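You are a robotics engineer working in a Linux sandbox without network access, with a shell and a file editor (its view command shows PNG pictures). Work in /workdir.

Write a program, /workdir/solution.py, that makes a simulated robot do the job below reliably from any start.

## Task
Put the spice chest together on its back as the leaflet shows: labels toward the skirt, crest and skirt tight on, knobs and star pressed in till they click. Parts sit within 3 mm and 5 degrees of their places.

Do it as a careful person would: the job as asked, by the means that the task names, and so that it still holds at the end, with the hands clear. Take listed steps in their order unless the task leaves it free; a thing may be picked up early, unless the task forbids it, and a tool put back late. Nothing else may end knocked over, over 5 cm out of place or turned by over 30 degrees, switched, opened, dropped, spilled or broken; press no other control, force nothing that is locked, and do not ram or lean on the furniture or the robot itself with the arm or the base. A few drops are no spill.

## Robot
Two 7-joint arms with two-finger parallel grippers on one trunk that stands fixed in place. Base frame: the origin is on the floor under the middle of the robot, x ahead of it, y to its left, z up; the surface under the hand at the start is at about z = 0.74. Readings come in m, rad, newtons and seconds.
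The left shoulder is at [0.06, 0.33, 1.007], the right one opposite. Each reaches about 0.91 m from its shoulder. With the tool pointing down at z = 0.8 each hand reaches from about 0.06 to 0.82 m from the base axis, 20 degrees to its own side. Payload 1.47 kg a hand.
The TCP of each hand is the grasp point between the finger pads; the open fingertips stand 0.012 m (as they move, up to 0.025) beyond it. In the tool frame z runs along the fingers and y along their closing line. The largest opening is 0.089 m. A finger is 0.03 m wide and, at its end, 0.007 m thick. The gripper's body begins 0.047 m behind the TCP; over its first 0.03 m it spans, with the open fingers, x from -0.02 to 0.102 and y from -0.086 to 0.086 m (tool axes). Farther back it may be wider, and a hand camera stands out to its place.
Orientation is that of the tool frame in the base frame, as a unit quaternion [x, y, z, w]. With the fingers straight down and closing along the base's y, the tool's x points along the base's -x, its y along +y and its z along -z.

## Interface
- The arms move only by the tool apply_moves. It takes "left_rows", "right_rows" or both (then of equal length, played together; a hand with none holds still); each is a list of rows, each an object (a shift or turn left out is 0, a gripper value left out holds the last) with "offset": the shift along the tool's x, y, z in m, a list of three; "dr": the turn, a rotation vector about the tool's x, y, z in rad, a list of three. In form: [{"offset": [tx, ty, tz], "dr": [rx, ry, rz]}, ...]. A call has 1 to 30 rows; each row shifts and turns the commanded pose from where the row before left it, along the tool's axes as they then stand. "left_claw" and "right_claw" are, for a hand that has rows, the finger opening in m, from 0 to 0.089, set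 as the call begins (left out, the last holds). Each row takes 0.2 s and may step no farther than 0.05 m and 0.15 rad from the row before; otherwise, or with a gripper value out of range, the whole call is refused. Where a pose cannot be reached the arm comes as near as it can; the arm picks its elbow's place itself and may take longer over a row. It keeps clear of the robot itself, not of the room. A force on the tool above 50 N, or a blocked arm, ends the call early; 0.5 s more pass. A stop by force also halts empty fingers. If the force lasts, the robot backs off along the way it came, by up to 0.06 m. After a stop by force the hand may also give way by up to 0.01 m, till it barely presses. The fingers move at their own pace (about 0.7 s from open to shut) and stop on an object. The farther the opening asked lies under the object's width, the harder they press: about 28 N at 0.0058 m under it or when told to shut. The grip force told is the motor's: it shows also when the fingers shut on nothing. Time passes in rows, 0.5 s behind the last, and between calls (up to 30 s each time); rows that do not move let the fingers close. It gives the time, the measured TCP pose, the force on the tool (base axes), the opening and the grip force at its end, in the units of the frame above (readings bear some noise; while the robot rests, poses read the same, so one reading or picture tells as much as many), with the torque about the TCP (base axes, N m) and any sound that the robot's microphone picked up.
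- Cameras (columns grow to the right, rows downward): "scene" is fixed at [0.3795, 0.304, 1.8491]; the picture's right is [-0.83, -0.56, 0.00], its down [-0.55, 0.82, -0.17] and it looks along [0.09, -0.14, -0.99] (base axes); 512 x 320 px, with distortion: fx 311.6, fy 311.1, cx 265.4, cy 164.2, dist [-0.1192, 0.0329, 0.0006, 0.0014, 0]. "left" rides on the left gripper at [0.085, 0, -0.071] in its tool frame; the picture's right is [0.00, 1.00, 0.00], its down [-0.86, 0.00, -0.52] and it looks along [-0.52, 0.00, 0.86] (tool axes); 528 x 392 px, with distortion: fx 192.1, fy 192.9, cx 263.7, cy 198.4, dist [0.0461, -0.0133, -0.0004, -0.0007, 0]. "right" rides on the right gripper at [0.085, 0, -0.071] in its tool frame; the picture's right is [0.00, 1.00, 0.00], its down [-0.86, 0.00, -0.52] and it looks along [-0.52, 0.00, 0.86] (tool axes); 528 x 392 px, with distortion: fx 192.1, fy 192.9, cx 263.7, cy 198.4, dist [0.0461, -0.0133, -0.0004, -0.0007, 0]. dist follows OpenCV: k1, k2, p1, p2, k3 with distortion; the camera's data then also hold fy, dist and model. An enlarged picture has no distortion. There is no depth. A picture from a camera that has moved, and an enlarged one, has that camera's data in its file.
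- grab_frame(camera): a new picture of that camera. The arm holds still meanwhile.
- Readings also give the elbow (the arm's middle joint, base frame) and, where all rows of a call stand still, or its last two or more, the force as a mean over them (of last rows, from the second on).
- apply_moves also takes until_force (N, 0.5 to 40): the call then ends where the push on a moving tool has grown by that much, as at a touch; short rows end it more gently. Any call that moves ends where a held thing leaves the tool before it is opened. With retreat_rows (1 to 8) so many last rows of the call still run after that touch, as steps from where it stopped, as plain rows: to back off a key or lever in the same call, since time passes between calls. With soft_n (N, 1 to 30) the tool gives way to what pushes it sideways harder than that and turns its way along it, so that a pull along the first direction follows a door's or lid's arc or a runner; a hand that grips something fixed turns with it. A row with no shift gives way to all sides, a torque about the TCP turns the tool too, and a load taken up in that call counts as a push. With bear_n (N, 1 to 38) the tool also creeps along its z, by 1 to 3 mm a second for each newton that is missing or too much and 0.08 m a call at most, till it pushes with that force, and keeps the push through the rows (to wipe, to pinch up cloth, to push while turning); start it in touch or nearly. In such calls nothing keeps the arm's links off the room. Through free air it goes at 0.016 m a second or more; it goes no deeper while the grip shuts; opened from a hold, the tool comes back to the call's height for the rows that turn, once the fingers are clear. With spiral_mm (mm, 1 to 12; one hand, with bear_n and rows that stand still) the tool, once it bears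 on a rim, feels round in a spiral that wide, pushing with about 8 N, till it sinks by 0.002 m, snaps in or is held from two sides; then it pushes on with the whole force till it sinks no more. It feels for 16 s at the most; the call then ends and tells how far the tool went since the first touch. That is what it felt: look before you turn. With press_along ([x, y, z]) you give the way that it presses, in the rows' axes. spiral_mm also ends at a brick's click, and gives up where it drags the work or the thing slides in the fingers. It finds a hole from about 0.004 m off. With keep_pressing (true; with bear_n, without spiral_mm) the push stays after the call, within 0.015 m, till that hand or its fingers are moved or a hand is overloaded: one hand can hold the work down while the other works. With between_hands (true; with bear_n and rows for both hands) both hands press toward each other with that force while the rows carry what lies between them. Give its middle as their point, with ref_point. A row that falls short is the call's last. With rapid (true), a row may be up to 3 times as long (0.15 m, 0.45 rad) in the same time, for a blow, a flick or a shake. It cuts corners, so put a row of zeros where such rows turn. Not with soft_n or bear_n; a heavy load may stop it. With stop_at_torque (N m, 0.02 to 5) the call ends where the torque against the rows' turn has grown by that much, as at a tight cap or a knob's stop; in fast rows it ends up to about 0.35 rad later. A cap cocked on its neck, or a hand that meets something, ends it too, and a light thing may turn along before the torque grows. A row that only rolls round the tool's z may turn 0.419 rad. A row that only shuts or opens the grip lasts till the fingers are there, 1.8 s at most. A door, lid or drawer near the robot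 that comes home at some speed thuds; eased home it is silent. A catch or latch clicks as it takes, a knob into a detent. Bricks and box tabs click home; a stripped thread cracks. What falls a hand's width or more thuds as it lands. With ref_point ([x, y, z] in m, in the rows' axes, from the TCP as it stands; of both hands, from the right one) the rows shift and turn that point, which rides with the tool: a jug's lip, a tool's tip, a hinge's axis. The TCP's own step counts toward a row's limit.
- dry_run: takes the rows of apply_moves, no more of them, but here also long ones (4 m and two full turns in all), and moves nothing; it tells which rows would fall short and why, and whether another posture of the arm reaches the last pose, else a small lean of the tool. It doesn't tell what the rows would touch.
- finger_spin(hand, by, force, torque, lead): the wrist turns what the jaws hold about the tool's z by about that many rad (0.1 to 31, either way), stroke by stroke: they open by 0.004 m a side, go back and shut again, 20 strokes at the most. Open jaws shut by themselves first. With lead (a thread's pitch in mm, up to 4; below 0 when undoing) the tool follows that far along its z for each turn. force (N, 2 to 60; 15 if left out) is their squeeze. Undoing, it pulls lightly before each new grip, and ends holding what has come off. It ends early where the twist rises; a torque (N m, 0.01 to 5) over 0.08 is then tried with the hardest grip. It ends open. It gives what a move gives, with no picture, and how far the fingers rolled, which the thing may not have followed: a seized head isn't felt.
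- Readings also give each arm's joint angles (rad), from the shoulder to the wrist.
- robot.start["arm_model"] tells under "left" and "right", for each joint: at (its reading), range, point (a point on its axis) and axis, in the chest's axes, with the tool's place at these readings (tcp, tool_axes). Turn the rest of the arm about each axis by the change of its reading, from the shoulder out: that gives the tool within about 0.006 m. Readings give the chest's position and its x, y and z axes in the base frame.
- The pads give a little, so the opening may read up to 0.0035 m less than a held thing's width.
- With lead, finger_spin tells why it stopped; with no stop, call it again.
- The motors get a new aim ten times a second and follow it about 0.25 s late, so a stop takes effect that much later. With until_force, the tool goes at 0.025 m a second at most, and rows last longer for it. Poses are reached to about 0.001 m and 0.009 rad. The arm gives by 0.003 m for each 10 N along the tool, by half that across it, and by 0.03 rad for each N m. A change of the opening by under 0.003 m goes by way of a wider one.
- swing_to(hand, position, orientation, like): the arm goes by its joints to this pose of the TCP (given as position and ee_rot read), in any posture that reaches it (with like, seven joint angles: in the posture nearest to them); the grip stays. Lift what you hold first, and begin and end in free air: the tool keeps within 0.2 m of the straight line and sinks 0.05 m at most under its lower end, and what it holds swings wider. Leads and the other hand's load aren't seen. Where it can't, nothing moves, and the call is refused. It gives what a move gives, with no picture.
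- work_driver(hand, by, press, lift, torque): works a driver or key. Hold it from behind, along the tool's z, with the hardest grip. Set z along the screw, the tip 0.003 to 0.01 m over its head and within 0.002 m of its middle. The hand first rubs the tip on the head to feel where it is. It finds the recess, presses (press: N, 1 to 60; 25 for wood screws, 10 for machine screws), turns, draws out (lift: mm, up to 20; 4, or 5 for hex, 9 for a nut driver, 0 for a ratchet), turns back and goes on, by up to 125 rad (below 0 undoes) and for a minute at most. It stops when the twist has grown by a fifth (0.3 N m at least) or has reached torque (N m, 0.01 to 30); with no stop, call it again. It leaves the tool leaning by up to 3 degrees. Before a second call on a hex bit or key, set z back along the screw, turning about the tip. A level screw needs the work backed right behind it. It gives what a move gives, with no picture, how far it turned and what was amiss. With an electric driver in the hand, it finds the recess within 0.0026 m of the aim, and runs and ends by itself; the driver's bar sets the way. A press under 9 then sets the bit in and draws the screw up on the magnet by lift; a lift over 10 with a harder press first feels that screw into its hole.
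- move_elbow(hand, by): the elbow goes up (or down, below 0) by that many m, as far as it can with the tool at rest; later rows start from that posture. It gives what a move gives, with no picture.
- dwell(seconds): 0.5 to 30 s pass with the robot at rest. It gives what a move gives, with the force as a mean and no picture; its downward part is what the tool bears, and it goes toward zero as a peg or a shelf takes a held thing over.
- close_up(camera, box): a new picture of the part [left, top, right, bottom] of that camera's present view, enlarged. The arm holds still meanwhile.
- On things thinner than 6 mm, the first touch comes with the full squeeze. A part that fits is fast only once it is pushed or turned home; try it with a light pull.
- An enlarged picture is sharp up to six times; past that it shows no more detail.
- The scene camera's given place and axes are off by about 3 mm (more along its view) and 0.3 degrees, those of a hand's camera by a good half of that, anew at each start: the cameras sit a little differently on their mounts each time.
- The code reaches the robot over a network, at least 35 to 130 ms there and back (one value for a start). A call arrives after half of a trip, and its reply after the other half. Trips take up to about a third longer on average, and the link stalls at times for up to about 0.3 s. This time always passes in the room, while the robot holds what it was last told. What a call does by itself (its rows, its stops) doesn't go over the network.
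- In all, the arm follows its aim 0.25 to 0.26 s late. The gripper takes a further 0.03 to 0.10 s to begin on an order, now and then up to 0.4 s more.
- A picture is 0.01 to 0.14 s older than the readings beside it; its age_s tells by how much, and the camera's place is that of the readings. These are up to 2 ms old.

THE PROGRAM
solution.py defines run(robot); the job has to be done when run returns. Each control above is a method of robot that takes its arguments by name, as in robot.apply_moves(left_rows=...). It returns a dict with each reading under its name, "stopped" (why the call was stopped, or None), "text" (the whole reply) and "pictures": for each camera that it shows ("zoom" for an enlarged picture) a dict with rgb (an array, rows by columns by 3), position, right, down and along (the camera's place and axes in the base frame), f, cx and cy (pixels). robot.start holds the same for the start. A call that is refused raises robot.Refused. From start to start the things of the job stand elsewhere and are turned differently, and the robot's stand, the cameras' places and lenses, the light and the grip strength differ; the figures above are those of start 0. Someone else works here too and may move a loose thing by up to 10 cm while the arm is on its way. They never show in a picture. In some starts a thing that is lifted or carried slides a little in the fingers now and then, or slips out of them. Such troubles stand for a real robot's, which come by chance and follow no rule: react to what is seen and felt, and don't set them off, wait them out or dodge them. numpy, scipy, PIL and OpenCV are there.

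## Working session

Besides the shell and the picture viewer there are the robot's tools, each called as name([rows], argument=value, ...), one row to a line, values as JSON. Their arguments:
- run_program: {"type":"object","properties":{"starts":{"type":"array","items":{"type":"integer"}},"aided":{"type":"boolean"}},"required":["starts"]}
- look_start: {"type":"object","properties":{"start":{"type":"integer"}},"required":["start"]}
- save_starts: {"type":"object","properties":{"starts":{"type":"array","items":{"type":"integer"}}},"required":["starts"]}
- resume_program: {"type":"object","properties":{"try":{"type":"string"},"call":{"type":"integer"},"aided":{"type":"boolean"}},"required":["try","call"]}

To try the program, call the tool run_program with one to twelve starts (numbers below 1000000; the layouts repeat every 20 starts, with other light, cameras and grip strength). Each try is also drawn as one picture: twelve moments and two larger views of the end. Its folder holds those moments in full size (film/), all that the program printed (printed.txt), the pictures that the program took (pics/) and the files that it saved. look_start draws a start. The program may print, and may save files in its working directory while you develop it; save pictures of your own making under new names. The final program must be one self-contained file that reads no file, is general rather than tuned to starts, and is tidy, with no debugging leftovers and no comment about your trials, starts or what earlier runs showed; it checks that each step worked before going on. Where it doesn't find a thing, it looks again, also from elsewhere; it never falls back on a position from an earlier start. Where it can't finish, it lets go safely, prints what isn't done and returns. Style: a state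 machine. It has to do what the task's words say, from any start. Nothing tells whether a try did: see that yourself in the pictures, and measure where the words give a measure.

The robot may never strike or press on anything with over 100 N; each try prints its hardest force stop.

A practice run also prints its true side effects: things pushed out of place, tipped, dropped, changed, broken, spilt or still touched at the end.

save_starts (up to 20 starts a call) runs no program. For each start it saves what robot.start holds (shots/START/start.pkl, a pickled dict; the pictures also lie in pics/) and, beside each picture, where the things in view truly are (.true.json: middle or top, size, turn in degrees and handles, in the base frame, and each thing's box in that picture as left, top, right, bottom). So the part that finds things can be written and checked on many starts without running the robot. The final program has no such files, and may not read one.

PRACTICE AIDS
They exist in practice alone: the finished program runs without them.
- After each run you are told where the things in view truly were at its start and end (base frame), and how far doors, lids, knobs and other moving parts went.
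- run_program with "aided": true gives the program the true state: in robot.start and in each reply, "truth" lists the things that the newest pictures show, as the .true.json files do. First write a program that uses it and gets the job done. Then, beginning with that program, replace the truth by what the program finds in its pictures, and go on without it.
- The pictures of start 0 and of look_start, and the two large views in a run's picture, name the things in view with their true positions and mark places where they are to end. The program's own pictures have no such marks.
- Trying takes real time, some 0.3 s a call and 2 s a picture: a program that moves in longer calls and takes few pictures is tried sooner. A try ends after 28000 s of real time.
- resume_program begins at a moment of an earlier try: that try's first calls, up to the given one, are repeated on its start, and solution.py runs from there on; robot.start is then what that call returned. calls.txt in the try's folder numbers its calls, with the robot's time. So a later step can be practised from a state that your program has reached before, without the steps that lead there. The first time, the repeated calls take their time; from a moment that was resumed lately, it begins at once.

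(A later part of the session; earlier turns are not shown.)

View /tmp/a.png

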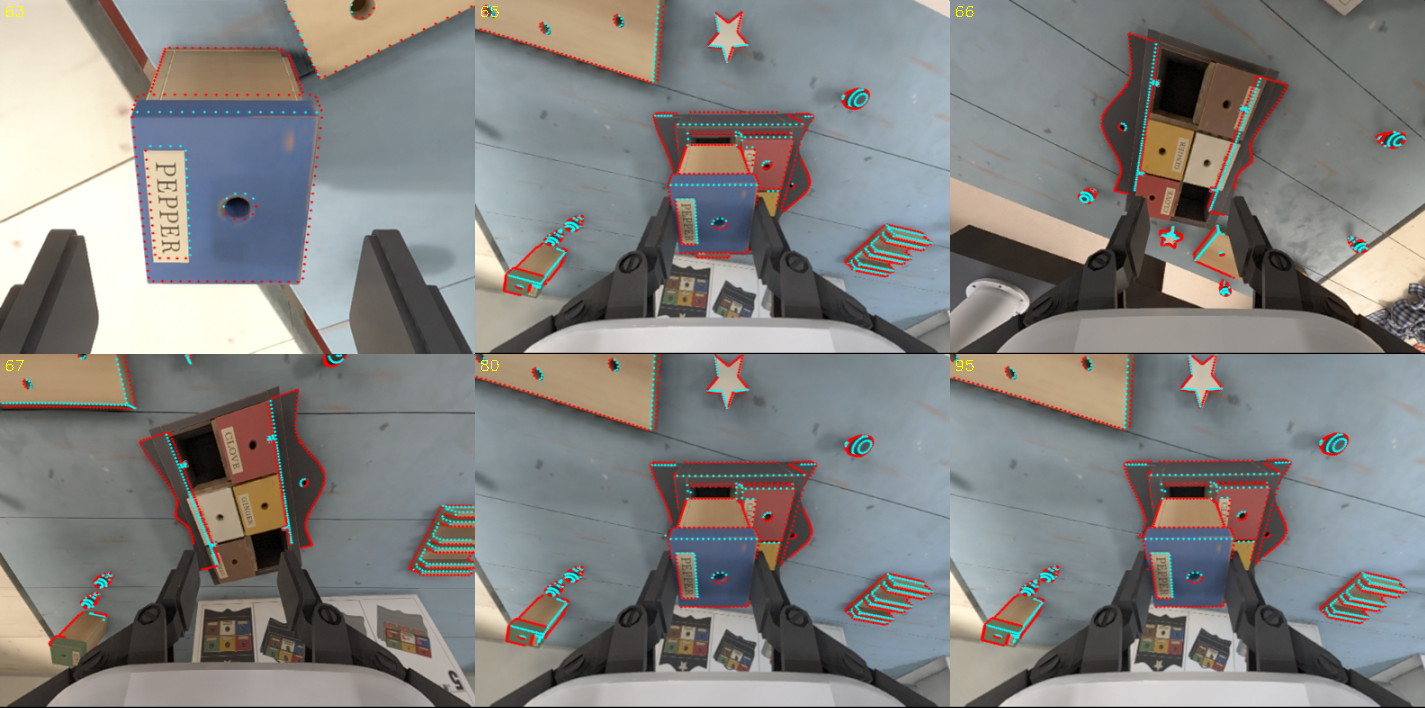

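```bash
cd /workdir; wc -l src/*; ls dev
```

```text
    26 src/00_head.py
    91 src/10_geometry.py
    70 src/20_kinematics.py
   264 src/30_shapes.py
   297 src/40_vision.py
    66 src/45_calibration.py
   169 src/50_arm.py
   135 src/55_parts.py
   244 src/60_scene.py
   302 src/65_planner.py
    77 src/70_pilot.py
   509 src/80_job.py
  2250 total
base.py
build.py
cal0.py
cal1.py
col.py
d1.py
d2.py
d3.py
dbg.py
e1.py
e2.py
e3.py
e4.py
lib.py
m1.py
m2.py
m3.py
m4.py
m5.py
m6.py
m7.py
m8.py
mock.py
mont.py
ov.py
rep.py
shots.py
summ.py
t1.py
t2.py
t3.py
t4.py
t5.py
t6.py
tail.py
vis0.py
vt.py
x0.py
x1.py
```

```bash
cd /workdir; cat src/80_job.py
```

```text
# ---------------------------------------------------------------------------------------------
# The job
# ---------------------------------------------------------------------------------------------

class State(enum.Enum):
    """Each state is handled by the method of Job that has its name, which returns the next state."""
    SURVEY = 'look over the whole table'
    SEARCH = 'look round one place'
    CHOOSE = 'decide what comes next'
    APPROACH = 'go over a part and look at it'
    GRIP = 'grip it and lift it'
    CARRY = 'take it over its next place and look at both'
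    PLACE = 'put it in or down, and let go'
    CHECK = 'see that it is where it should be'
    PRESS = 'press it home from above'
    PUSH = 'push a board onto the case'
    INSPECT = 'look over the finished chest'
    RECOVER = 'get clear after a setback'
    STOP = 'let go and stand clear'


class Job:
    """The state machine."""

    PATIENCE = 14       # setbacks with one part before the job is given up

    def __init__(self, robot):
        self.rig, self.scene = Rig(robot), Scene()
        self.pilot, self.planner = Pilot(self.rig, self.scene), Planner(self.scene, self.rig.arms)
        scene = self.scene
        self.steps = [[scene.long], scene.shorts, scene.boards, scene.drawers, [scene.star], scene.knobs]
        self.done = set()
        self.setbacks = collections.Counter()
        self.surveys = self.looks = self.case_moves = 0
        self.squared_up = False
        self.part, self.goals, self.must_stop, self.stance = None, [], False, None
        self.focus = None       # where to search

    def run(self):
        state = State.SURVEY
        while state is not State.STOP:
            try:
                state = getattr(self, state.name.lower())()
            except (Setback, self.rig.robot.Refused) as setback:
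                state = self.note(setback, State.RECOVER)
        self.stop()

    def note(self, setback, state):
        """Counts a setback; goes on with that state unless there were too many."""
        print(f'{self.part.name if self.part else "table"}: {setback}')
        self.setbacks[self.part] += 1
        return state if self.setbacks[self.part] <= self.PATIENCE else State.STOP

    @property
    def holder(self):
        return next((arm for arm in self.rig.arms if arm.load), None)

    # Where the parts belong

    def board_seat(self, board):
        return turn(Z, 0 if board is self.scene.crest else np.pi) @ shift(y=CASE_SIDE)

    def board_offset(self, board):
        """How a board lies off its seat: along the case, away from it, and turned."""
        return untwist(inverse(self.scene.case.frame @ self.board_seat(board)) @ board.frame)[[0, 1, 5]]

    def lined_up(self, board):
        if board.frame is None:
            return False
        along, gap, angle = self.board_offset(board)
        return abs(along) < 12 * MM and -6 * MM < gap < 65 * MM and abs(angle) < 8 * DEG

    def seats(self, part):
        """The free spots in which a part may end."""
        scene = self.scene
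        if part in scene.boards:
            return [Spot(self.board_seat(part) @ shift(y=gap), scene.case, cost=5 * (gap - BOARD_GAPS[0]))
                    for gap in BOARD_GAPS]
        if part is scene.star:
            return [Spot(shift(0, 28.5 * MM, BOARD_THICKNESS - PEG), scene.crest, PEG, 4 * MM)] * (scene.crest in self.done)
        if part in scene.knobs:
            return [Spot(shift(0, 4 * MM, DRAWER_HEIGHT - PEG), drawer, PEG, 4 * MM) for drawer in scene.drawers
                    if drawer in self.done and drawer.guests in ([], [part])]
        if part in scene.drawers:
            row, column = divmod(scene.drawers.index(part), 3)
            locals_, drop = [shift((column - 1) * CELL_X, (1 - 2 * row) * CELL_Y)], 27 * MM
        elif part in scene.shorts:
            taken = [other.local[0, 3] for other in scene.shorts if other in self.done]
            locals_ = [shift(x) @ turn(Z, np.pi / 2) for x in (-GROOVE, GROOVE) if all(x * t < 0 for t in taken)]
            drop = 27 * MM
        else:
            locals_, drop = [np.eye(4)], 0
        return [Spot(raised(local, CASE_FLOOR), scene.case, CASE_TOP - CASE_FLOOR, drop) for local in locals_]

    # Finding things

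    def survey(self):
        views = []
        for arm in self.rig.arms:
            own = self.pilot.survey(arm, self.surveys)
            if not self.surveys:
                calibrate(arm.lens, own)
            views += own
        if not self.surveys:
            self.scene.map_table(views)
        self.scene.review(views)
        if not self.surveys:
            self.scene.map_table(views)
        self.surveys += 1
        return self.resume()

    def search(self):
        known = self.scene.standing()
        region = self.focus + np.array([[-0.17], [0.17]])
        self.scene.review(self.pilot.look_round(np.r_[self.focus[:2], TABLE + 0.02]), region)
        wanted = known + [self.scene.case] + [self.part] * (self.part is not None)
        return State.SURVEY if any(thing.frame is None for thing in wanted) else self.resume()

    def resume(self):
        if self.holder is None:
            return State.CHOOSE
        self.orient()
        if any(goal.host and goal.host.frame is None for goal in self.goals):
            return self.note('its place is not to be seen', State.SURVEY)
        return State.CARRY

    def lost(self, thing, why):
        """Forgets where a thing is, to search round where it was."""
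        self.focus = thing.middle
        self.done.discard(thing)
        thing.put(None)
        return self.note(why, State.SEARCH)

    # Deciding

    def choose(self):
        scene = self.scene
        self.part, self.looks = None, 0
        if scene.case.frame is None or scene.long.frame is None:
            return self.note('the case or the long divider is not to be seen', State.SURVEY)
        self.orient()
        self.done -= {board for board in scene.boards if not self.lined_up(board) or self.board_offset(board)[1] > 8 * MM}
        if self.case_is_free and (state := self.make_room()):
            return state
        self.reserve(scene.case.frame)
        for step in self.steps:
            parts = [part for part in step if part not in self.done]
            if parts:
                return self.begin(parts)
        return State.INSPECT

    @property
    def case_is_free(self):
        """Whether the case can still be lifted, and either side of it be taken for the top."""
        return not any(map(self.lined_up, self.scene.boards)) and not self.done & set(self.scene.drawers)

    def orient(self):
        """The case looks the same both ways round; a board that is on it tells which side is the top."""
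        if self.scene.case.frame is not None and not self.scene.case.held and self.case_is_free:
            self.scene.case.turn_round()
            if self.case_is_free:
                self.scene.case.turn_round()

    def reserve(self, site):
        gaps = {board: 0 if board in self.done else BOARD_GAPS[-1] for board in self.scene.boards}
        zones = [CASE_ZONE] + [zone for board, gap in gaps.items() for zone in self.planner.lane(board, gap)]
        self.planner.reserved = [(site, zone) for zone in zones]

    def make_room(self):
        """Sees to it that the case lies with room for both boards. Returns None once it does."""
        case = self.scene.case
        sites, staying = self.planner.sites()
        if self.case_moves >= 4:
            sites, staying = sites[staying], staying[staying]
        for site, stays in zip(sites[:40:4], staying[:40:4]):
            if stays:
                if apart(site, case.frame)[1] > 1:
                    case.turn_round()
                return None
            self.reserve(site)
            blockers = [thing for thing, blocks in self.planner.blockers(site, [CASE_ZONE]).items() if blocks]
            if any(self.take_on(thing, self.seats(thing), must_stop=True) for thing in blockers):
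                return State.APPROACH
            if not blockers and self.take_on(case, [Spot(site)]):
                return State.APPROACH
        return None

    def begin(self, parts):
        """Takes on one of the parts of a step or, if none can be moved, something that is in the way."""
        scene = self.scene
        known = sorted((part for part in parts if part.frame is not None), key=lambda part: norm(part.middle - scene.case.middle))
        in_the_way = []
        for part in known:
            if part in scene.boards:
                blocking = self.planner.blockers(scene.case.frame, self.planner.lane(part), scene.boards if self.lined_up(part) else [part])
                in_the_way += [thing for thing in blocking if blocking[thing]]
                if self.lined_up(part):
                    self.part = part
                    return State.PUSH
                if any(blocking.values()):
                    continue
            if self.take_on(part, self.seats(part)):
                return State.APPROACH
        for part in known:
            in_the_way += [other for other in scene.standing([part, scene.case, *scene.fixtures, *self.done])
                           if norm(other.middle - part.middle) < other.shape.radius + part.shape.radius + 0.04]
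        if any(self.take_on(thing, self.seats(thing), must_stop=True) for thing in in_the_way):
            return State.APPROACH
        self.part = (known or parts)[0]
        if not known:
            return self.note('it is not to be seen', State.SURVEY)
        self.focus = self.part.middle
        return self.note('there is no way to move it', State.SEARCH)

    def take_on(self, part, goals, must_stop=False):
        """Makes a part the one to be moved next, if there is a way."""
        self.part, self.goals, self.must_stop = part, goals, must_stop
        return self.plan()

    def plan(self):
        self.stance = self.planner.plan(self.part, self.goals, self.must_stop)
        return self.stance is not None

    # Moving a part

    def hover(self):
        """The pose from which the hand looks before it goes down."""
        stance = self.stance
        if self.part.held:
            return raised(stance.tool, stance.spot.depth + 0.028)
        return raised(stance.tool, self.over_the_top() + 0.025)

    def over_the_top(self):
        """How far the hand has to rise from its grip to have the fingertips above the part."""
        tips = place(self.stance.tool, Hand.at(self.stance.grip.width).finger_points)
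        return self.part.corners[:, 2].max() - tips[:, 2].min()

    def in_position(self, arm):
        distance, angle = apart(self.hover(), arm.aim)
        return self.stance.arm is arm and distance < 0.02 and angle < 0.35

    def look_again(self, state):
        """The picture has changed the plan: the hand goes where the new one begins."""
        self.looks += 1
        return state if self.looks % 4 else self.note('the plan keeps changing', state)

    def approach(self):
        scene, part, arm = self.scene, self.part, self.stance.arm
        self.pilot.travel(arm, self.hover(), self.stance.opening)
        view = arm.look(part.root.corners + np.array([[[-0.015]], [[0.015]]]))
        if part.host:
            if not scene.confirm(part.root, [view]):
                return self.lost(part.root, f'the {part.root.name} is not where it was')
            with part.by_itself():
                fit = scene.refit(part, [view])
            if not (fit and fit.good):
                return self.lost(part, 'it is not where it was')
            part.put(inverse(part.host.frame) @ fit.frame, part.host)
        elif not scene.identify(part, [view]):
            return self.lost(part, 'it is not where it was')
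        if not self.plan():
            return self.note('there is no way to move it as it lies', State.CHOOSE)
        return State.GRIP if self.in_position(arm) else self.look_again(State.APPROACH)

    def grip(self):
        part, stance, arm = self.part, self.stance, self.stance.arm
        above = arm.reachable(raised(stance.tool, self.over_the_top() + 5 * MM))[0]
        blocked = arm.feel([above, stance.tool], 5, claw=stance.opening)
        if not blocked or arm.tool[2, 3] < stance.tool[2, 3] + 2 * MM:
            arm.grip(0)
        if not arm.feels(stance.grip.width):
            self.planner.shunned[stance.grip, arm] = self.planner.shunned.get((stance.grip, arm), 0) + 0.2
            arm.grip(stance.opening)
            raise Setback('the fingers met something on the way' if blocked else 'the fingers did not close on it')
        miss = (inverse(stance.tool) @ arm.tool)[:3, 3] * (1, 0, 1)
        upward = stance.spot.frame[:3, 2] if part.host else Z
        self.done.discard(part)
        arm.take(part, Grip(stance.grip.tool @ pose(miss), stance.grip.width))
        self.case_moves += part is self.scene.case
        arm.glide(pose(0.022 * upward) @ arm.aim, 0.04)
        return State.CARRY

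    def see_hold(self, arm):
        """Checks that the part is still held, and notes how it sits in the fingers."""
        if not arm.feels(arm.hold.width):
            raise Setback('it is no longer held as it was')
        fit = self.scene.fit_in_hand(self.part, arm.look(self.part.corners + np.array([[[-0.01]], [[0.01]]])), arm.tool)
        if fit.good:
            arm.take(self.part, Grip(inverse(fit.frame) @ arm.tool, arm.hold.width))

    def carry(self):
        arm = self.holder
        if not self.plan():
            raise Setback('there is no way to put it down')
        self.pilot.travel(arm, self.hover())
        self.see_hold(arm)
        host = self.stance.spot.host
        if host and not self.scene.confirm(host.root, [arm.look()]):
            return self.lost(host.root, f'the {host.root.name} is not where it was')
        if not self.plan():
            raise Setback('there is no way to put it down')
        return State.PLACE if self.in_position(arm) else self.look_again(State.CARRY)

    def place(self):
        part, stance, arm, spot = self.part, self.stance, self.stance.arm, self.stance.spot
        self.rig.sounds.clear()
        if spot.depth:
            self.insert(arm, stance)
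        else:
            arm.feel([raised(stance.tool, 0.015), raised(stance.tool, stance.lift - 1.5 * MM)], 4)
            if arm.tool[2, 3] > stance.tool[2, 3] + 8 * MM:
                raise Setback('it met something on the way down')
        arm.grip(stance.opening)
        arm.take(None, None)
        part.put(spot.frame @ stance.twin)
        arm.rise(self.over_the_top() - stance.lift + 0.03)
        return State.CHECK

    def insert(self, arm, stance):
        """Lowers the held part into its host, as far as the fingers can go with it."""
        spot = stance.spot
        axes, snug = spot.frame[:3, :3], self.part in self.scene.dividers

        def height():
            return arm.tool[2, 3] - stance.tool[2, 3]

        if arm.feel([raised(stance.tool, spot.depth + 12 * MM), raised(stance.tool, spot.depth + 1.5 * MM)], 5):
            raise Setback('it met something above its place')
        if snug:
            arm.rock(axes, 2.2 * MM, 7 * MM)
            arm.feel(raised(stance.tool, spot.depth - 12 * MM), 5, 0.012)
            self.see_entry(arm, stance)
        end = raised(stance.tool, stance.lift - (0 if stance.lift else 1 * MM))
        for size in (1.5 * MM, 2.5 * MM, None):
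            arm.feel(end, 9 if snug else 5, 0.025 if spot.depth > PEG else 0.008)
            if height() < stance.lift + 3 * MM:
                break
            if size is None:
                raise Setback('it does not go in')
            arm.aim = raised(stance.tool, height())
            arm.rock(axes, size, 3 * MM)
        if not snug:
            self.see_entry(arm, stance)

    def see_entry(self, arm, stance):
        """Makes sure that the host is still there and that the part is going into it straight."""
        view = arm.look()
        root = stance.spot.host.root
        fit = self.scene.refit(root, [view])
        if not (fit and fit.good) or apart(fit.frame, root.frame)[0] > 6 * MM:
            raise Setback(f'the {root.name} is not under it')
        fit = self.scene.fit_in_hand(self.part, view, arm.tool)
        if fit.good and self.part in self.scene.dividers and lean(fit.frame) > 4.5 * DEG:
            raise Setback('one end is caught on the rim')

    def check(self):
        scene, part, arm, spot = self.scene, self.part, self.stance.arm, self.stance.spot
        view = arm.look()
        if not spot.depth:
            if spot.host:
                scene.confirm(spot.host, [view])
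            return State.CHOOSE if scene.identify(part, [view]) else self.lost(part, 'it did not stay where it was put')
        part.put(spot.local @ self.stance.twin, spot.host)
        if not scene.confirm(part.root, [view]):
            return self.lost(part.root, f'the {part.root.name} is not where it was')
        proud = self.proud(part, [view])
        if proud is None:
            return self.lost(part, 'it is not in its place')
        if spot not in self.goals:
            return State.CHOOSE
        if proud > 3 * MM or (part in scene.pegs and not self.clicked):
            return State.PRESS
        self.done.add(part)
        return State.CHOOSE

    def proud(self, part, views):
        """How far a part stands above its seat; None if it isn't in it, or is turned in it."""
        with part.by_itself():
            fit = self.scene.refit(part, views, slack=SEATED)
        if not (fit and fit.good):
            return None
        offset = untwist(inverse(part.frame) @ fit.frame)
        turned = abs(offset[5]) > 4 * DEG and part not in self.scene.knobs
        return None if norm(offset[:2]) > 3.5 * MM or turned else offset[2]

    @property
    def clicked(self):
        return bool(self.rig.sounds) and self.rig.sounds[-1] != 'pop'

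    def press(self):
        scene, part = self.scene, self.part
        tilts = np.radians(either_way(0, 15, 30, 45))
        touches = product(shift(z=part.kind.shape.corners[:, 2].max()), round_the_clock(12), DOWN,
                          turn(Y, tilts) @ shift(x=14 * MM * np.sign(tilts), z=-fingertip(0)))
        ways = part.frame @ shift(z=np.array([0.005, 0.03])) @ touches[:, None]
        arm, way = Surroundings(scene).best_way(self.rig.arms, ways)
        touch = inverse(part.frame) @ raised(way[0], -0.005)
        self.pilot.travel(arm, way[1], 0)
        if not scene.confirm(part.root, [arm.look()]):
            return self.lost(part.root, f'the {part.root.name} is not where it was')
        arm.feel(raised(part.frame @ touch, 0.012), 3)
        for force in (5, 9, 9):
            arm.feel(raised(part.frame @ touch, -0.022), force, 0.012)
            if self.clicked or part not in scene.pegs:
                break
        arm.rise(part.frame[2, 3] + touch[2, 3] + 0.04 - arm.aim[2, 3])
        self.stance.arm = arm
        if part in scene.pegs and not self.clicked:
            return self.note('it did not click', State.CHECK)
        return self.look_again(State.CHECK)

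    def push(self):
        scene, board = self.scene, self.part

        def ways():
            along, gap, _ = self.board_offset(board)
            behind = board.shape.corners[:, 1].max() + 16 * MM + np.array([gap + 7 * MM, gap + 7 * MM, -2 * MM])
            points = shift(along * np.array([1, 1, 0.5]), behind, fingertip(0) + np.array([0.045, 3.5 * MM, 3.5 * MM]))
            return scene.case.frame @ self.board_seat(board) @ points @ (turn(Z, [[np.pi / 2], [-np.pi / 2]]) @ DOWN)

        arm, way = Surroundings(scene, [board]).best_way(self.rig.arms, ways())
        if state := self.see_board(arm, way[0]):
            return state
        if not self.lined_up(board):
            return self.note('it no longer lies before its place', State.CHOOSE)
        way = min(ways(), key=lambda other: apart(other[0], way[0])[1])
        self.pilot.travel(arm, way[0])
        if arm.feel(way[1], 5) and arm.tool[2, 3] > way[1, 2, 3] + 3 * MM:
            raise Setback('the fingers met something behind it')
        arm.feel(way[2], 14)
        back = pose(8 * MM * unit(way[1, :3, 3] - way[2, :3, 3])) @ arm.aim
        arm.glide([back, raised(back, 0.03)], 0.06)
        board.put(scene.case.frame @ self.board_seat(board))
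        if state := self.see_board(arm, way[0]):
            return state
        along, gap, angle = self.board_offset(board)
        if abs(along) > 2.5 * MM or gap > 1.5 * MM or abs(angle) > 1.5 * DEG:
            return self.note('it is not tight on', State.CHOOSE)
        self.done.add(board)
        return State.CHOOSE

    def see_board(self, arm, tool):
        """Looks at case and board from over their joint. Returns the next state if one of them is gone."""
        case, board = self.scene.case, self.part
        over_joint = place(case.frame @ self.board_seat(board), np.array([[0, 0.01, 0.145]]))[0]
        self.pilot.travel(arm, pose(over_joint, tool[:3, :3]), 0)
        view = arm.look(np.r_[case.corners, board.corners])
        for thing in case, board:
            if not self.scene.confirm(thing, [view]):
                return self.lost(thing, f'the {thing.name} is not where it was')
        return None

    # The end

    def inspect(self):
        scene = self.scene
        if not self.squared_up:
            self.squared_up = True
            self.done -= set(scene.boards)
            return State.CHOOSE
        views = self.pilot.look_round(scene.case.middle, 0.22)
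        for thing in scene.case, *scene.boards:
            if not scene.confirm(thing, views):
                return self.lost(thing, f'the {thing.name} is not where it was')
        for self.part in scene.boards:
            if self.board_offset(self.part)[1] > 1.5 * MM:
                self.done.discard(self.part)
                return self.note('it is no longer tight on', State.CHOOSE)
        for self.part in scene.pegs:
            if self.proud(self.part, views) is None:
                self.squared_up = False
                return self.lost(self.part, 'it is no longer in its place')
        return State.STOP

    def recover(self):
        arm = self.holder
        if arm and arm.width < arm.hold.width - 5 * MM:
            arm.take(None, None)
            arm.grip(Arm.WIDEST / 2)
            return self.lost(self.part, 'it has slipped out of the fingers')
        for arm in self.rig.arms:
            if arm.tool[2, 3] < TABLE + 0.15:
                arm.rise(0.05)
        if self.holder:
            return State.CARRY
        if self.part is None or self.part.frame is None:
            return State.SURVEY
        self.focus = self.part.middle
        return State.SEARCH

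    def stop(self):
        with contextlib.suppress(Setback, self.rig.robot.Refused):
            if arm := self.holder:
                if self.take_on(arm.load, [], must_stop=True):
                    self.pilot.travel(arm, self.hover())
                arm.feel(raised(arm.aim, -0.25), 4)
                arm.grip(arm.width + GRIP_ROOM)
                arm.take(None, None)
        for arm in self.rig.arms:
            with contextlib.suppress(Setback, self.rig.robot.Refused):
                self.pilot.park(arm)
        undone = [part.name for step in self.steps for part in step if part not in self.done]
        print('Not done: ' + ', '.join(undone) if undone else 'The spice chest is put together.')


def run(robot):
    Job(robot).run()
```

```bash
cd /workdir; cat src/00_head.py src/10_geometry.py src/20_kinematics.py src/50_arm.py src/55_parts.py
```

```text
"""Assembles the spice chest on its back, in the order of the leaflet.

The program is a state machine (class Job). It surveys the table with the hand cameras, fits a
model of every part to the pictures, and then places one part after the other. Each step looks
again before it grips and before it lets go, and is checked before the next one begins.

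Units are metres, radians and newtons. A pose is a 4 x 4 matrix in the robot's base frame.
"""
import collections
import contextlib
import enum
import itertools
import re
from dataclasses import dataclass, field

import cv2
import numpy as np
from scipy import ndimage
from scipy.optimize import least_squares
from scipy.spatial import ConvexHull
from scipy.spatial.transform import Rotation

MM = 0.001
DEG = np.pi / 180
TABLE = 0.74
X, Y, Z = np.eye(3)


# ---------------------------------------------------------------------------------------------
# Geometry
# ---------------------------------------------------------------------------------------------

def pose(position=(0, 0, 0), rotation=np.eye(3)):
    """Pose or poses from positions (..., 3) and rotation matrices (..., 3, 3)."""
    position, rotation = np.asarray(position, float), np.asarray(rotation, float)
    result = np.zeros(np.broadcast_shapes(position.shape[:-1], rotation.shape[:-2]) + (4, 4))
    result[..., :3, :3], result[..., :3, 3], result[..., 3, 3] = rotation, position, 1
    return result


def shift(x=0.0, y=0.0, z=0.0):
    return pose(np.stack(np.broadcast_arrays(x, y, z), -1))


def turn(axis, angle):
    """Pose or poses that turn about a unit axis through the origin."""
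    angle = np.asarray(angle, float)[..., None, None]
    cross = np.cross(np.eye(3), axis)
    return pose(rotation=np.eye(3) + np.sin(angle) * cross + (1 - np.cos(angle)) * cross @ cross)


def twist(vector):
    """Pose or poses from six numbers: a shift and a rotation vector."""
    vector = np.asarray(vector, float)
    rotation = Rotation.from_rotvec(vector[..., 3:].reshape(-1, 3)).as_matrix()
    return pose(vector[..., :3], rotation.reshape(vector.shape[:-1] + (3, 3)))


def untwist(frame):
    vector = Rotation.from_matrix(frame[..., :3, :3].reshape(-1, 3, 3)).as_rotvec()
    return np.concatenate([frame[..., :3, 3], vector.reshape(frame.shape[:-2] + (3,))], -1)


def inverse(frame):
    back = np.swapaxes(frame[..., :3, :3], -1, -2)
    return pose(-(back @ frame[..., :3, 3:])[..., 0], back)


def rotate(frame, vectors):
    return vectors @ np.swapaxes(frame[..., :3, :3], -1, -2)


def place(frame, points):
    """Points (n, 3) of a frame, or of many frames, in the frame's parent."""
    return rotate(frame, points) + frame[..., None, :3, 3]


def product(*stacks):
    """All products of one pose from each stack, as one stack."""
    result = np.eye(4)[None]
    for stack in stacks:
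        result = (result[:, None] @ np.reshape(stack, (1, -1, 4, 4))).reshape(-1, 4, 4)
    return result


def norm(vectors):
    return np.linalg.norm(vectors, axis=-1)


def unit(vectors):
    return vectors / np.maximum(norm(vectors), 1e-12)[..., None]


def wrap(angle):
    return (angle + np.pi) % (2 * np.pi) - np.pi


def round_the_clock(count):
    return turn(Z, np.arange(count) * 2 * np.pi / count)


def raised(frame, height):
    return shift(z=height) @ frame


def apart(a, b):
    """Distance and angle between poses."""
    trace = np.einsum('...ij,...ij->...', a[..., :3, :3], b[..., :3, :3])
    return norm(a[..., :3, 3] - b[..., :3, 3]), np.arccos(np.clip((trace - 1) / 2, -1, 1))


def lean(frame):
    """Angle between a frame's z axis and the vertical."""
    return np.arccos(np.clip(frame[..., 2, 2], -1, 1))


DOWN = turn(X, np.pi)


# ---------------------------------------------------------------------------------------------
# Kinematics
# ---------------------------------------------------------------------------------------------

class Chain:
    """Forward and inverse kinematics of one arm, for stacks of postures or poses."""

    JOINT_MARGIN = 0.15
    WRIST_REACH = 0.638

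    def __init__(self, start, side):
        model = start['arm_model'][side]
        chest = pose(start['chest position'], np.transpose(start['chest axes']))
        self.at = np.array(model['at'])
        self.limits = np.array(model['range']).T
        self.points = place(chest, np.array(model['point']))
        self.axes = unit(rotate(chest, np.array(model['axis'])))
        axes = Rotation.from_matrix(np.transpose(model['tool_axes'])).as_matrix()
        self.tool = chest @ pose(model['tcp'], axes)
        self.shoulder = self.points[0]
        self.sense = np.sign(self.axes[0, 2])

    def forward(self, joints):
        """Tool poses, and the points and axes of all joints."""
        frame, points, axes = np.eye(4), [], []
        for i, (point, axis) in enumerate(zip(self.points, self.axes)):
            frame = frame @ pose(point) @ turn(axis, joints[..., i] - self.at[i]) @ pose(-point)
            points.append(frame[..., :3, :3] @ point + frame[..., :3, 3])
            axes.append(frame[..., :3, :3] @ axis)
        return frame @ self.tool, np.stack(points, -2), np.stack(axes, -2)

    def stretch(self, tools):
        """Rough distance from the shoulder to the wrist, as a share of what the arm can span."""
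        along = tools[..., :3, 2]
        flange = tools[..., :3, 3] - 0.247 * along - self.shoulder
        forearm = unit(flange) - 0.35 * Z
        outward = unit(forearm - np.sum(forearm * along, -1, keepdims=True) * along)
        return norm(flange - 0.076 * outward) / self.WRIST_REACH

    def solve(self, tools):
        """Postures with the elbow up for a stack of tool poses, and which of them are good."""
        offset = tools[:, :3, 3] - self.shoulder
        azimuth = np.arctan2(offset[:, 1], offset[:, 0])
        side = tools[:, :3, 1]
        yaw = np.arctan2(side[:, 0], -side[:, 1])
        outward = np.sum(tools[:, :2, 2] * unit(offset[:, :2]), -1)
        joints = np.zeros((len(tools), 7))
        joints[:, 0] = self.sense * azimuth
        joints[:, 3] = 1.2
        joints[:, 5] = 1.2 - 1.5 * np.arcsin(np.clip(outward, -1, 1))
        joints[:, 6] = -self.sense * wrap(yaw - azimuth)
        upright = np.array([0, 0, 0.5, 0, 0.15, 0, 0])
        for step in range(22):
            tool, points, axes = self.forward(joints)
            spin = untwist(tools @ inverse(tool))[:, 3:]
            error = np.concatenate([tools[:, :3, 3] - tool[:, :3, 3], 0.3 * spin], -1)
            rows = np.concatenate([np.cross(axes, tool[:, None, :3, 3] - points), 0.3 * axes], -1)
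            columns = np.swapaxes(rows, 1, 2)
            pull = -upright * joints * (step < 16)
            wanted = error[..., None] - columns @ pull[..., None]
            change = pull + (rows @ np.linalg.solve(columns @ rows + 1e-4 * np.eye(6), wanted))[..., 0]
            joints += change / np.maximum(1, np.abs(change).max(-1, keepdims=True) / 0.4)
        joints[:, 6] = wrap(joints[:, 6])
        inside = (joints > self.limits[0] + self.JOINT_MARGIN) & (joints < self.limits[1] - self.JOINT_MARGIN)
        span = norm(points[:, 4] - self.shoulder)
        good = (inside.all(-1) & (norm(error) < 0.5 * MM) & (span < self.WRIST_REACH) & (span > 0.19)
                & (np.abs(joints[:, 2]) < 0.9) & (np.abs(joints[:, 4]) < 1.9))
        return joints, good


# ---------------------------------------------------------------------------------------------
# The robot
# ---------------------------------------------------------------------------------------------

class Setback(Exception):
    """A step didn't go as it should; the state machine takes stock and tries again."""


class Arm:
    """One arm: its latest readings, the pose that it was last told to take, and its plain moves."""

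    WIDEST = 0.089
    ROW_TIME = 0.2

    def __init__(self, rig, side, start):
        self.rig, self.side = rig, side
        self.chain = Chain(start, side)
        self.lens = Lens()
        self.load = self.hold = None
        self.read(start)
        self.aim = self.tool
        self.mounts = [inverse(self.tool) @ View(start['pictures'][side], self.lens).given]
        self.mount = self.mounts[0]

    def read(self, reply):
        side = self.side
        self.tool = pose(reply[side + '_position'], Rotation.from_quat(reply[side + '_ee_rot']).as_matrix())
        self.joints = np.array(reply[side + '_joint angles'])
        self.width = reply[side + '_grip_width']
        self.force = np.array(reply[side + '_ft_force'])
        self.torque = np.array(reply[side + '_torque'])
        self.carry_along()

    def carry_along(self):
        if self.load:
            self.load.put(self.tool @ inverse(self.hold.tool))

    def take(self, thing, hold):
        """Notes what is held now, and how; with None, that nothing is."""
        if self.load:
            self.load.held = False
        self.load, self.hold = thing, hold
        if thing:
            thing.held = True
            self.carry_along()

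    def feels(self, width):
        """Whether the fingers have closed on something that wide."""
        return max(width - 4.5 * MM, 2 * MM) < self.width < width + 3.5 * MM

    def reachable(self, target):
        """The target, leaned outward and drawn in no more than the arm needs, and the posture for it."""
        outward = unit((target[:3, 3] - self.chain.shoulder) * (1, 1, 0))
        steps = np.arange(24)
        tried = (pose(target[:3, 3] - np.outer(np.maximum(steps - 9, 0) * 0.012, outward))
                 @ turn(np.cross(outward, Z), np.minimum(steps, 9) * 1.5 * DEG) @ pose(rotation=target[:3, :3]))
        joints, good = self.chain.solve(tried)
        if not good.any():
            return target, joints[0]
        return tried[good.argmax()], joints[good.argmax()]

    def line(self, targets, speed, turning=0.6):
        """The poses, one for each row, on the straight way to the target, or from target to target."""
        path = self.aim[None]
        for target in np.reshape(targets, (-1, 4, 4)):
            step = untwist(inverse(path[-1]) @ target)
            count = max(1, int(np.ceil(max(norm(step[:3]) / speed, norm(step[3:]) / turning) / self.ROW_TIME)))
            path = np.r_[path, path[-1] @ twist(np.outer(np.arange(1, count + 1) / count, step))]
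        return path[1:]

    def play(self, path, claw=None, **options):
        """Goes through the poses. Tells why it was stopped, if it was."""
        if claw is not None:
            options[self.side + '_claw'] = float(np.clip(claw, 0, self.WIDEST))
        for first in range(0, len(path), 30):
            poses = np.concatenate([[self.aim], path[first:first + 30]])
            steps = untwist(inverse(poses[:-1]) @ poses[1:]).round(7)
            rows = [{'offset': step[:3].tolist(), 'dr': step[3:].tolist()} for step in steps]
            reply = self.rig.call('apply_moves', **{self.side + '_rows': rows}, **options)
            astray = reply['stopped'] or 'out of reach' in reply['text']
            self.aim = self.tool if astray else poses[-1]
            if reply['stopped']:
                return reply['stopped']
        return None

    def glide(self, target, speed=0.15, claw=None):
        """Goes straight through free air."""
        stopped = self.play(self.line(target, speed), claw)
        if stopped:
            raise Setback(f'the {self.side} arm was stopped: {stopped}')

    def feel(self, target, force, speed=0.025, claw=None):
        """Goes straight and slowly till it meets that force. Tells whether it was stopped."""
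        return bool(self.play(self.line(target, speed, 0.3), claw, until_force=force))

    def rise(self, height):
        self.glide(self.reachable(raised(self.aim, height))[0])

    def rock(self, axes, size, descent):
        """Goes down a little while it sways across and along, so that an edge finds its way past a rim."""
        share = np.arange(1, 25) / 24
        sway = np.c_[0.6 * size * np.sin(8 * np.pi * share), size * np.sin(6 * np.pi * share), 0 * share] @ axes.T
        return bool(self.play(pose(sway - np.outer(share, descent * Z)) @ self.aim, until_force=18))

    def grip(self, width):
        self.play(self.aim[None], claw=width)

    def swing(self, target, joints):
        """Goes by the joints. Tells whether the robot took the order."""
        orientation = Rotation.from_matrix(target[:3, :3]).as_quat()
        try:
            reply = self.rig.call('swing_to', hand=self.side, position=target[:3, 3].tolist(),
                                  orientation=orientation.tolist(), like=joints.tolist())
        except self.rig.robot.Refused:
            return False
        self.aim = self.tool if reply['stopped'] else target
        if reply['stopped']:
            raise Setback(f'the {self.side} arm was stopped: {reply["stopped"]}')
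        return True

    def view(self, picture):
        """A view from a picture of this hand's camera, whose place tells the tool's pose more finely."""
        view = View(picture, self.lens)
        if len(self.mounts) < 30:
            self.mounts.append(inverse(self.tool) @ view.given)
            self.mount = self.mounts[0] @ twist(untwist(inverse(self.mounts[0]) @ np.array(self.mounts)).mean(0))
        self.tool = view.given @ inverse(self.mount)
        self.carry_along()
        view.hands = [(Hand.at(arm.width), arm.tool) for arm in self.rig.arms]
        view.loads = {arm.load: arm.load.frame for arm in self.rig.arms if arm.load}
        return view

    def look(self, points=None):
        """A new view; enlarged round the points, if that is worth while."""
        if points is not None:
            whole = View(self.rig.start['pictures'][self.side], self.lens)
            whole.given = self.tool @ self.mount
            pixels, inside = whole.project(np.reshape(points, (-1, 3)))
            if inside.any():
                pixels = np.clip(pixels, 0, whole.size)
                half = max(np.max((np.ptp(pixels, axis=0) / 2 + 8) / whole.size), 0.13) * whole.size
                if half[0] < 0.42 * whole.size[0]:
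                    middle = np.clip((pixels.min(0) + pixels.max(0)) / 2, half, whole.size - half)
                    corners = np.r_[middle - half, middle + half].round().astype(int).tolist()
                    return self.view(self.rig.robot.close_up(camera=self.side, box=corners)['pictures']['zoom'])
        return self.view(self.rig.robot.grab_frame(camera=self.side)['pictures'][self.side])


class Rig:
    """The robot with its two arms."""

    def __init__(self, robot):
        self.robot, self.start = robot, robot.start
        self.sounds = []
        self.arms = self.left, self.right = [Arm(self, side, robot.start) for side in ('left', 'right')]

    def call(self, control, **arguments):
        reply = getattr(self.robot, control)(**arguments)
        for arm in self.arms:
            arm.read(reply)
        for line in reply['text'].splitlines():
            if line.startswith('heard'):
                self.sounds += re.findall(r'snap|click|pop', line)
        return reply

    def other(self, arm):
        return self.right if arm is self.left else self.left


# ---------------------------------------------------------------------------------------------
# The parts, and how they can be gripped
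# ---------------------------------------------------------------------------------------------

@dataclass(eq=False)
class Grip:
    """The tool's pose in a part's frame, the width between the pads, and the price of using it."""
    tool: np.ndarray
    width: float
    cost: float = 0.0


def pinches(point, width, yaws, tilts, depth, side=0, cost=0.0):
    """Grips round a point that lies so deep behind the fingertips and so far off their middle (mm, degrees)."""
    tools = product(pose(np.multiply(point, MM)), turn(Z, np.radians(yaws)), DOWN, turn(Y, np.radians(tilts)),
                    shift(side * MM, 0, depth * MM - fingertip(width * MM)))
    return [Grip(tool, width * MM, cost) for tool in tools]


def either_way(*angles):
    return sorted({sign * angle for angle in angles for sign in (-1, 1)})


@dataclass(eq=False)
class Kind:
    """What parts of one sort have in common."""
    shape: Shape
    symmetry: int = 1               # it looks the same in so many turns about its z axis
    tumbles: tuple = ()             # other ways to lie than upright: degrees about its x, after a turn about its z
    grips: tuple = ()
    give: tuple = (Z, 0)            # closing fingers may turn it about this axis by up to so many degrees
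    steady: tuple = (0,)            # the ways to lie in which it may be put down on the table

    def __post_init__(self):
        self.twins = round_the_clock(self.symmetry)
        rests = np.array([turn(X, tilt * DEG) @ turn(Z, spin * DEG) for tilt, spin in ((0, 0), *self.tumbles)])
        self.rests = shift(z=-place(rests, self.shape.corners)[..., 2].min(-1)) @ rests


def drawer_kind(colour):
    tilts = either_way(0, 15, 30, 45, 60, 75, 90)
    grips = (pinches((0, 0, 62), 50, (0, 180), tilts, 5) + pinches((0, 0, 62), 60, (90, 270), tilts, 5, cost=0.05)
             + pinches((0, 0, 25), 55.8, (90, 270), either_way(135, 180), 10, cost=0.3))
    return Kind(drawer_shape(colour), tumbles=((88, 0), (88, 90), (88, 180), (88, 270), (180, 0)), grips=grips,
                give=(Z, 20), steady=(0, 1, 2))


def knob_kind():
    tilts = np.arange(-165, 181, 15)
    grips = [grip for side in (0, -9, 9) for depth in (6.5, 4)
             for grip in pinches((0, 0, 20), 19.1, 0, tilts, depth, side, 0.01 * abs(side) + 0.04 * (6.5 - depth))]
    return Kind(knob_shape(), 12, ((72, 0), (90, 0), (137, 0), (180, 0)), grips, steady=(1, 2, 3))


def star_kind():
    grips = (pinches((0, 2, 14), 37.9, (0, 180), 0, 4) + pinches((0, 2, 17), 37.9, (0, 180), (-15, 0, 15), 3.5, cost=0.1)
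             + pinches((0, 2, 15), 37.9, (0, 180), either_way(30, 45, 60, 90, 120, 135, 150, 180), 6, cost=0.4))
    return Kind(star_shape(), 5, ((28.5, 0), (90, 0), (180, 0)), grips, (Z, 8), (1, 2))


def board_kind(outline, marks=()):
    apex = outline[0][1]
    return Kind(board_shape(outline, marks), grips=pinches((0, apex / 2, 9), apex, (0, 180), (-15, 0, 15), 5), give=(Z, 10))


def divider_kind(shape, depth):
    grips = pinches((0, 0, 56 - depth / 2), 6, (0, 180), (-15, 0, 15), depth / 2)
    return Kind(shape, 2, ((90, 0),), grips, (X, 9), ())


def case_kind():
    return Kind(case_shape(), 2, grips=pinches((0, 57.5, 45), 14.8, (0, 180), (-15, 0, 15), 15))


class Thing:
    """Something on the table. One that sits in a host is part of the host's shape and moves with it."""

    def __init__(self, name, kind):
        self.name, self.kind = name, kind
        self.host, self.local, self.guests = None, None, []
        self.held = False
        self.shapes = {frozenset(): kind.shape}

    @property
    def root(self):
        return self.host.root if self.host else self

    @property
    def frame(self):
        """Its pose, or None while that isn't known."""
        if self.host is None:
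            return self.local
        return None if self.root.local is None else self.host.frame @ self.local

    @property
    def shape(self):
        key = frozenset((guest.shape, guest.local.tobytes()) for guest in self.guests)
        if key not in self.shapes:
            self.shapes[key] = self.kind.shape.joined([(guest.shape, guest.local) for guest in self.guests])
        return self.shapes[key]

    @property
    def middle(self):
        return place(self.frame, self.shape.middle[None])[0]

    @property
    def corners(self):
        return place(self.frame, self.shape.corners)

    def put(self, local, host=None):
        """Notes its pose: in the host's frame if it has one."""
        if self.host:
            self.host.guests.remove(self)
        if host:
            host.guests.append(self)
        self.host, self.local = host, local

    def turn_round(self):
        """Takes the other end of a symmetric thing for its front; nothing really moves."""
        half = turn(Z, np.pi)
        self.local = self.local @ half
        for guest in self.guests:
            guest.local = half @ guest.local

    @contextlib.contextmanager
    def by_itself(self):
        """For a while it doesn't count as part of its host."""
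        local, host = self.local, self.host
        self.put(self.frame)
        try:
            yield
        finally:
            self.put(local, host)
```

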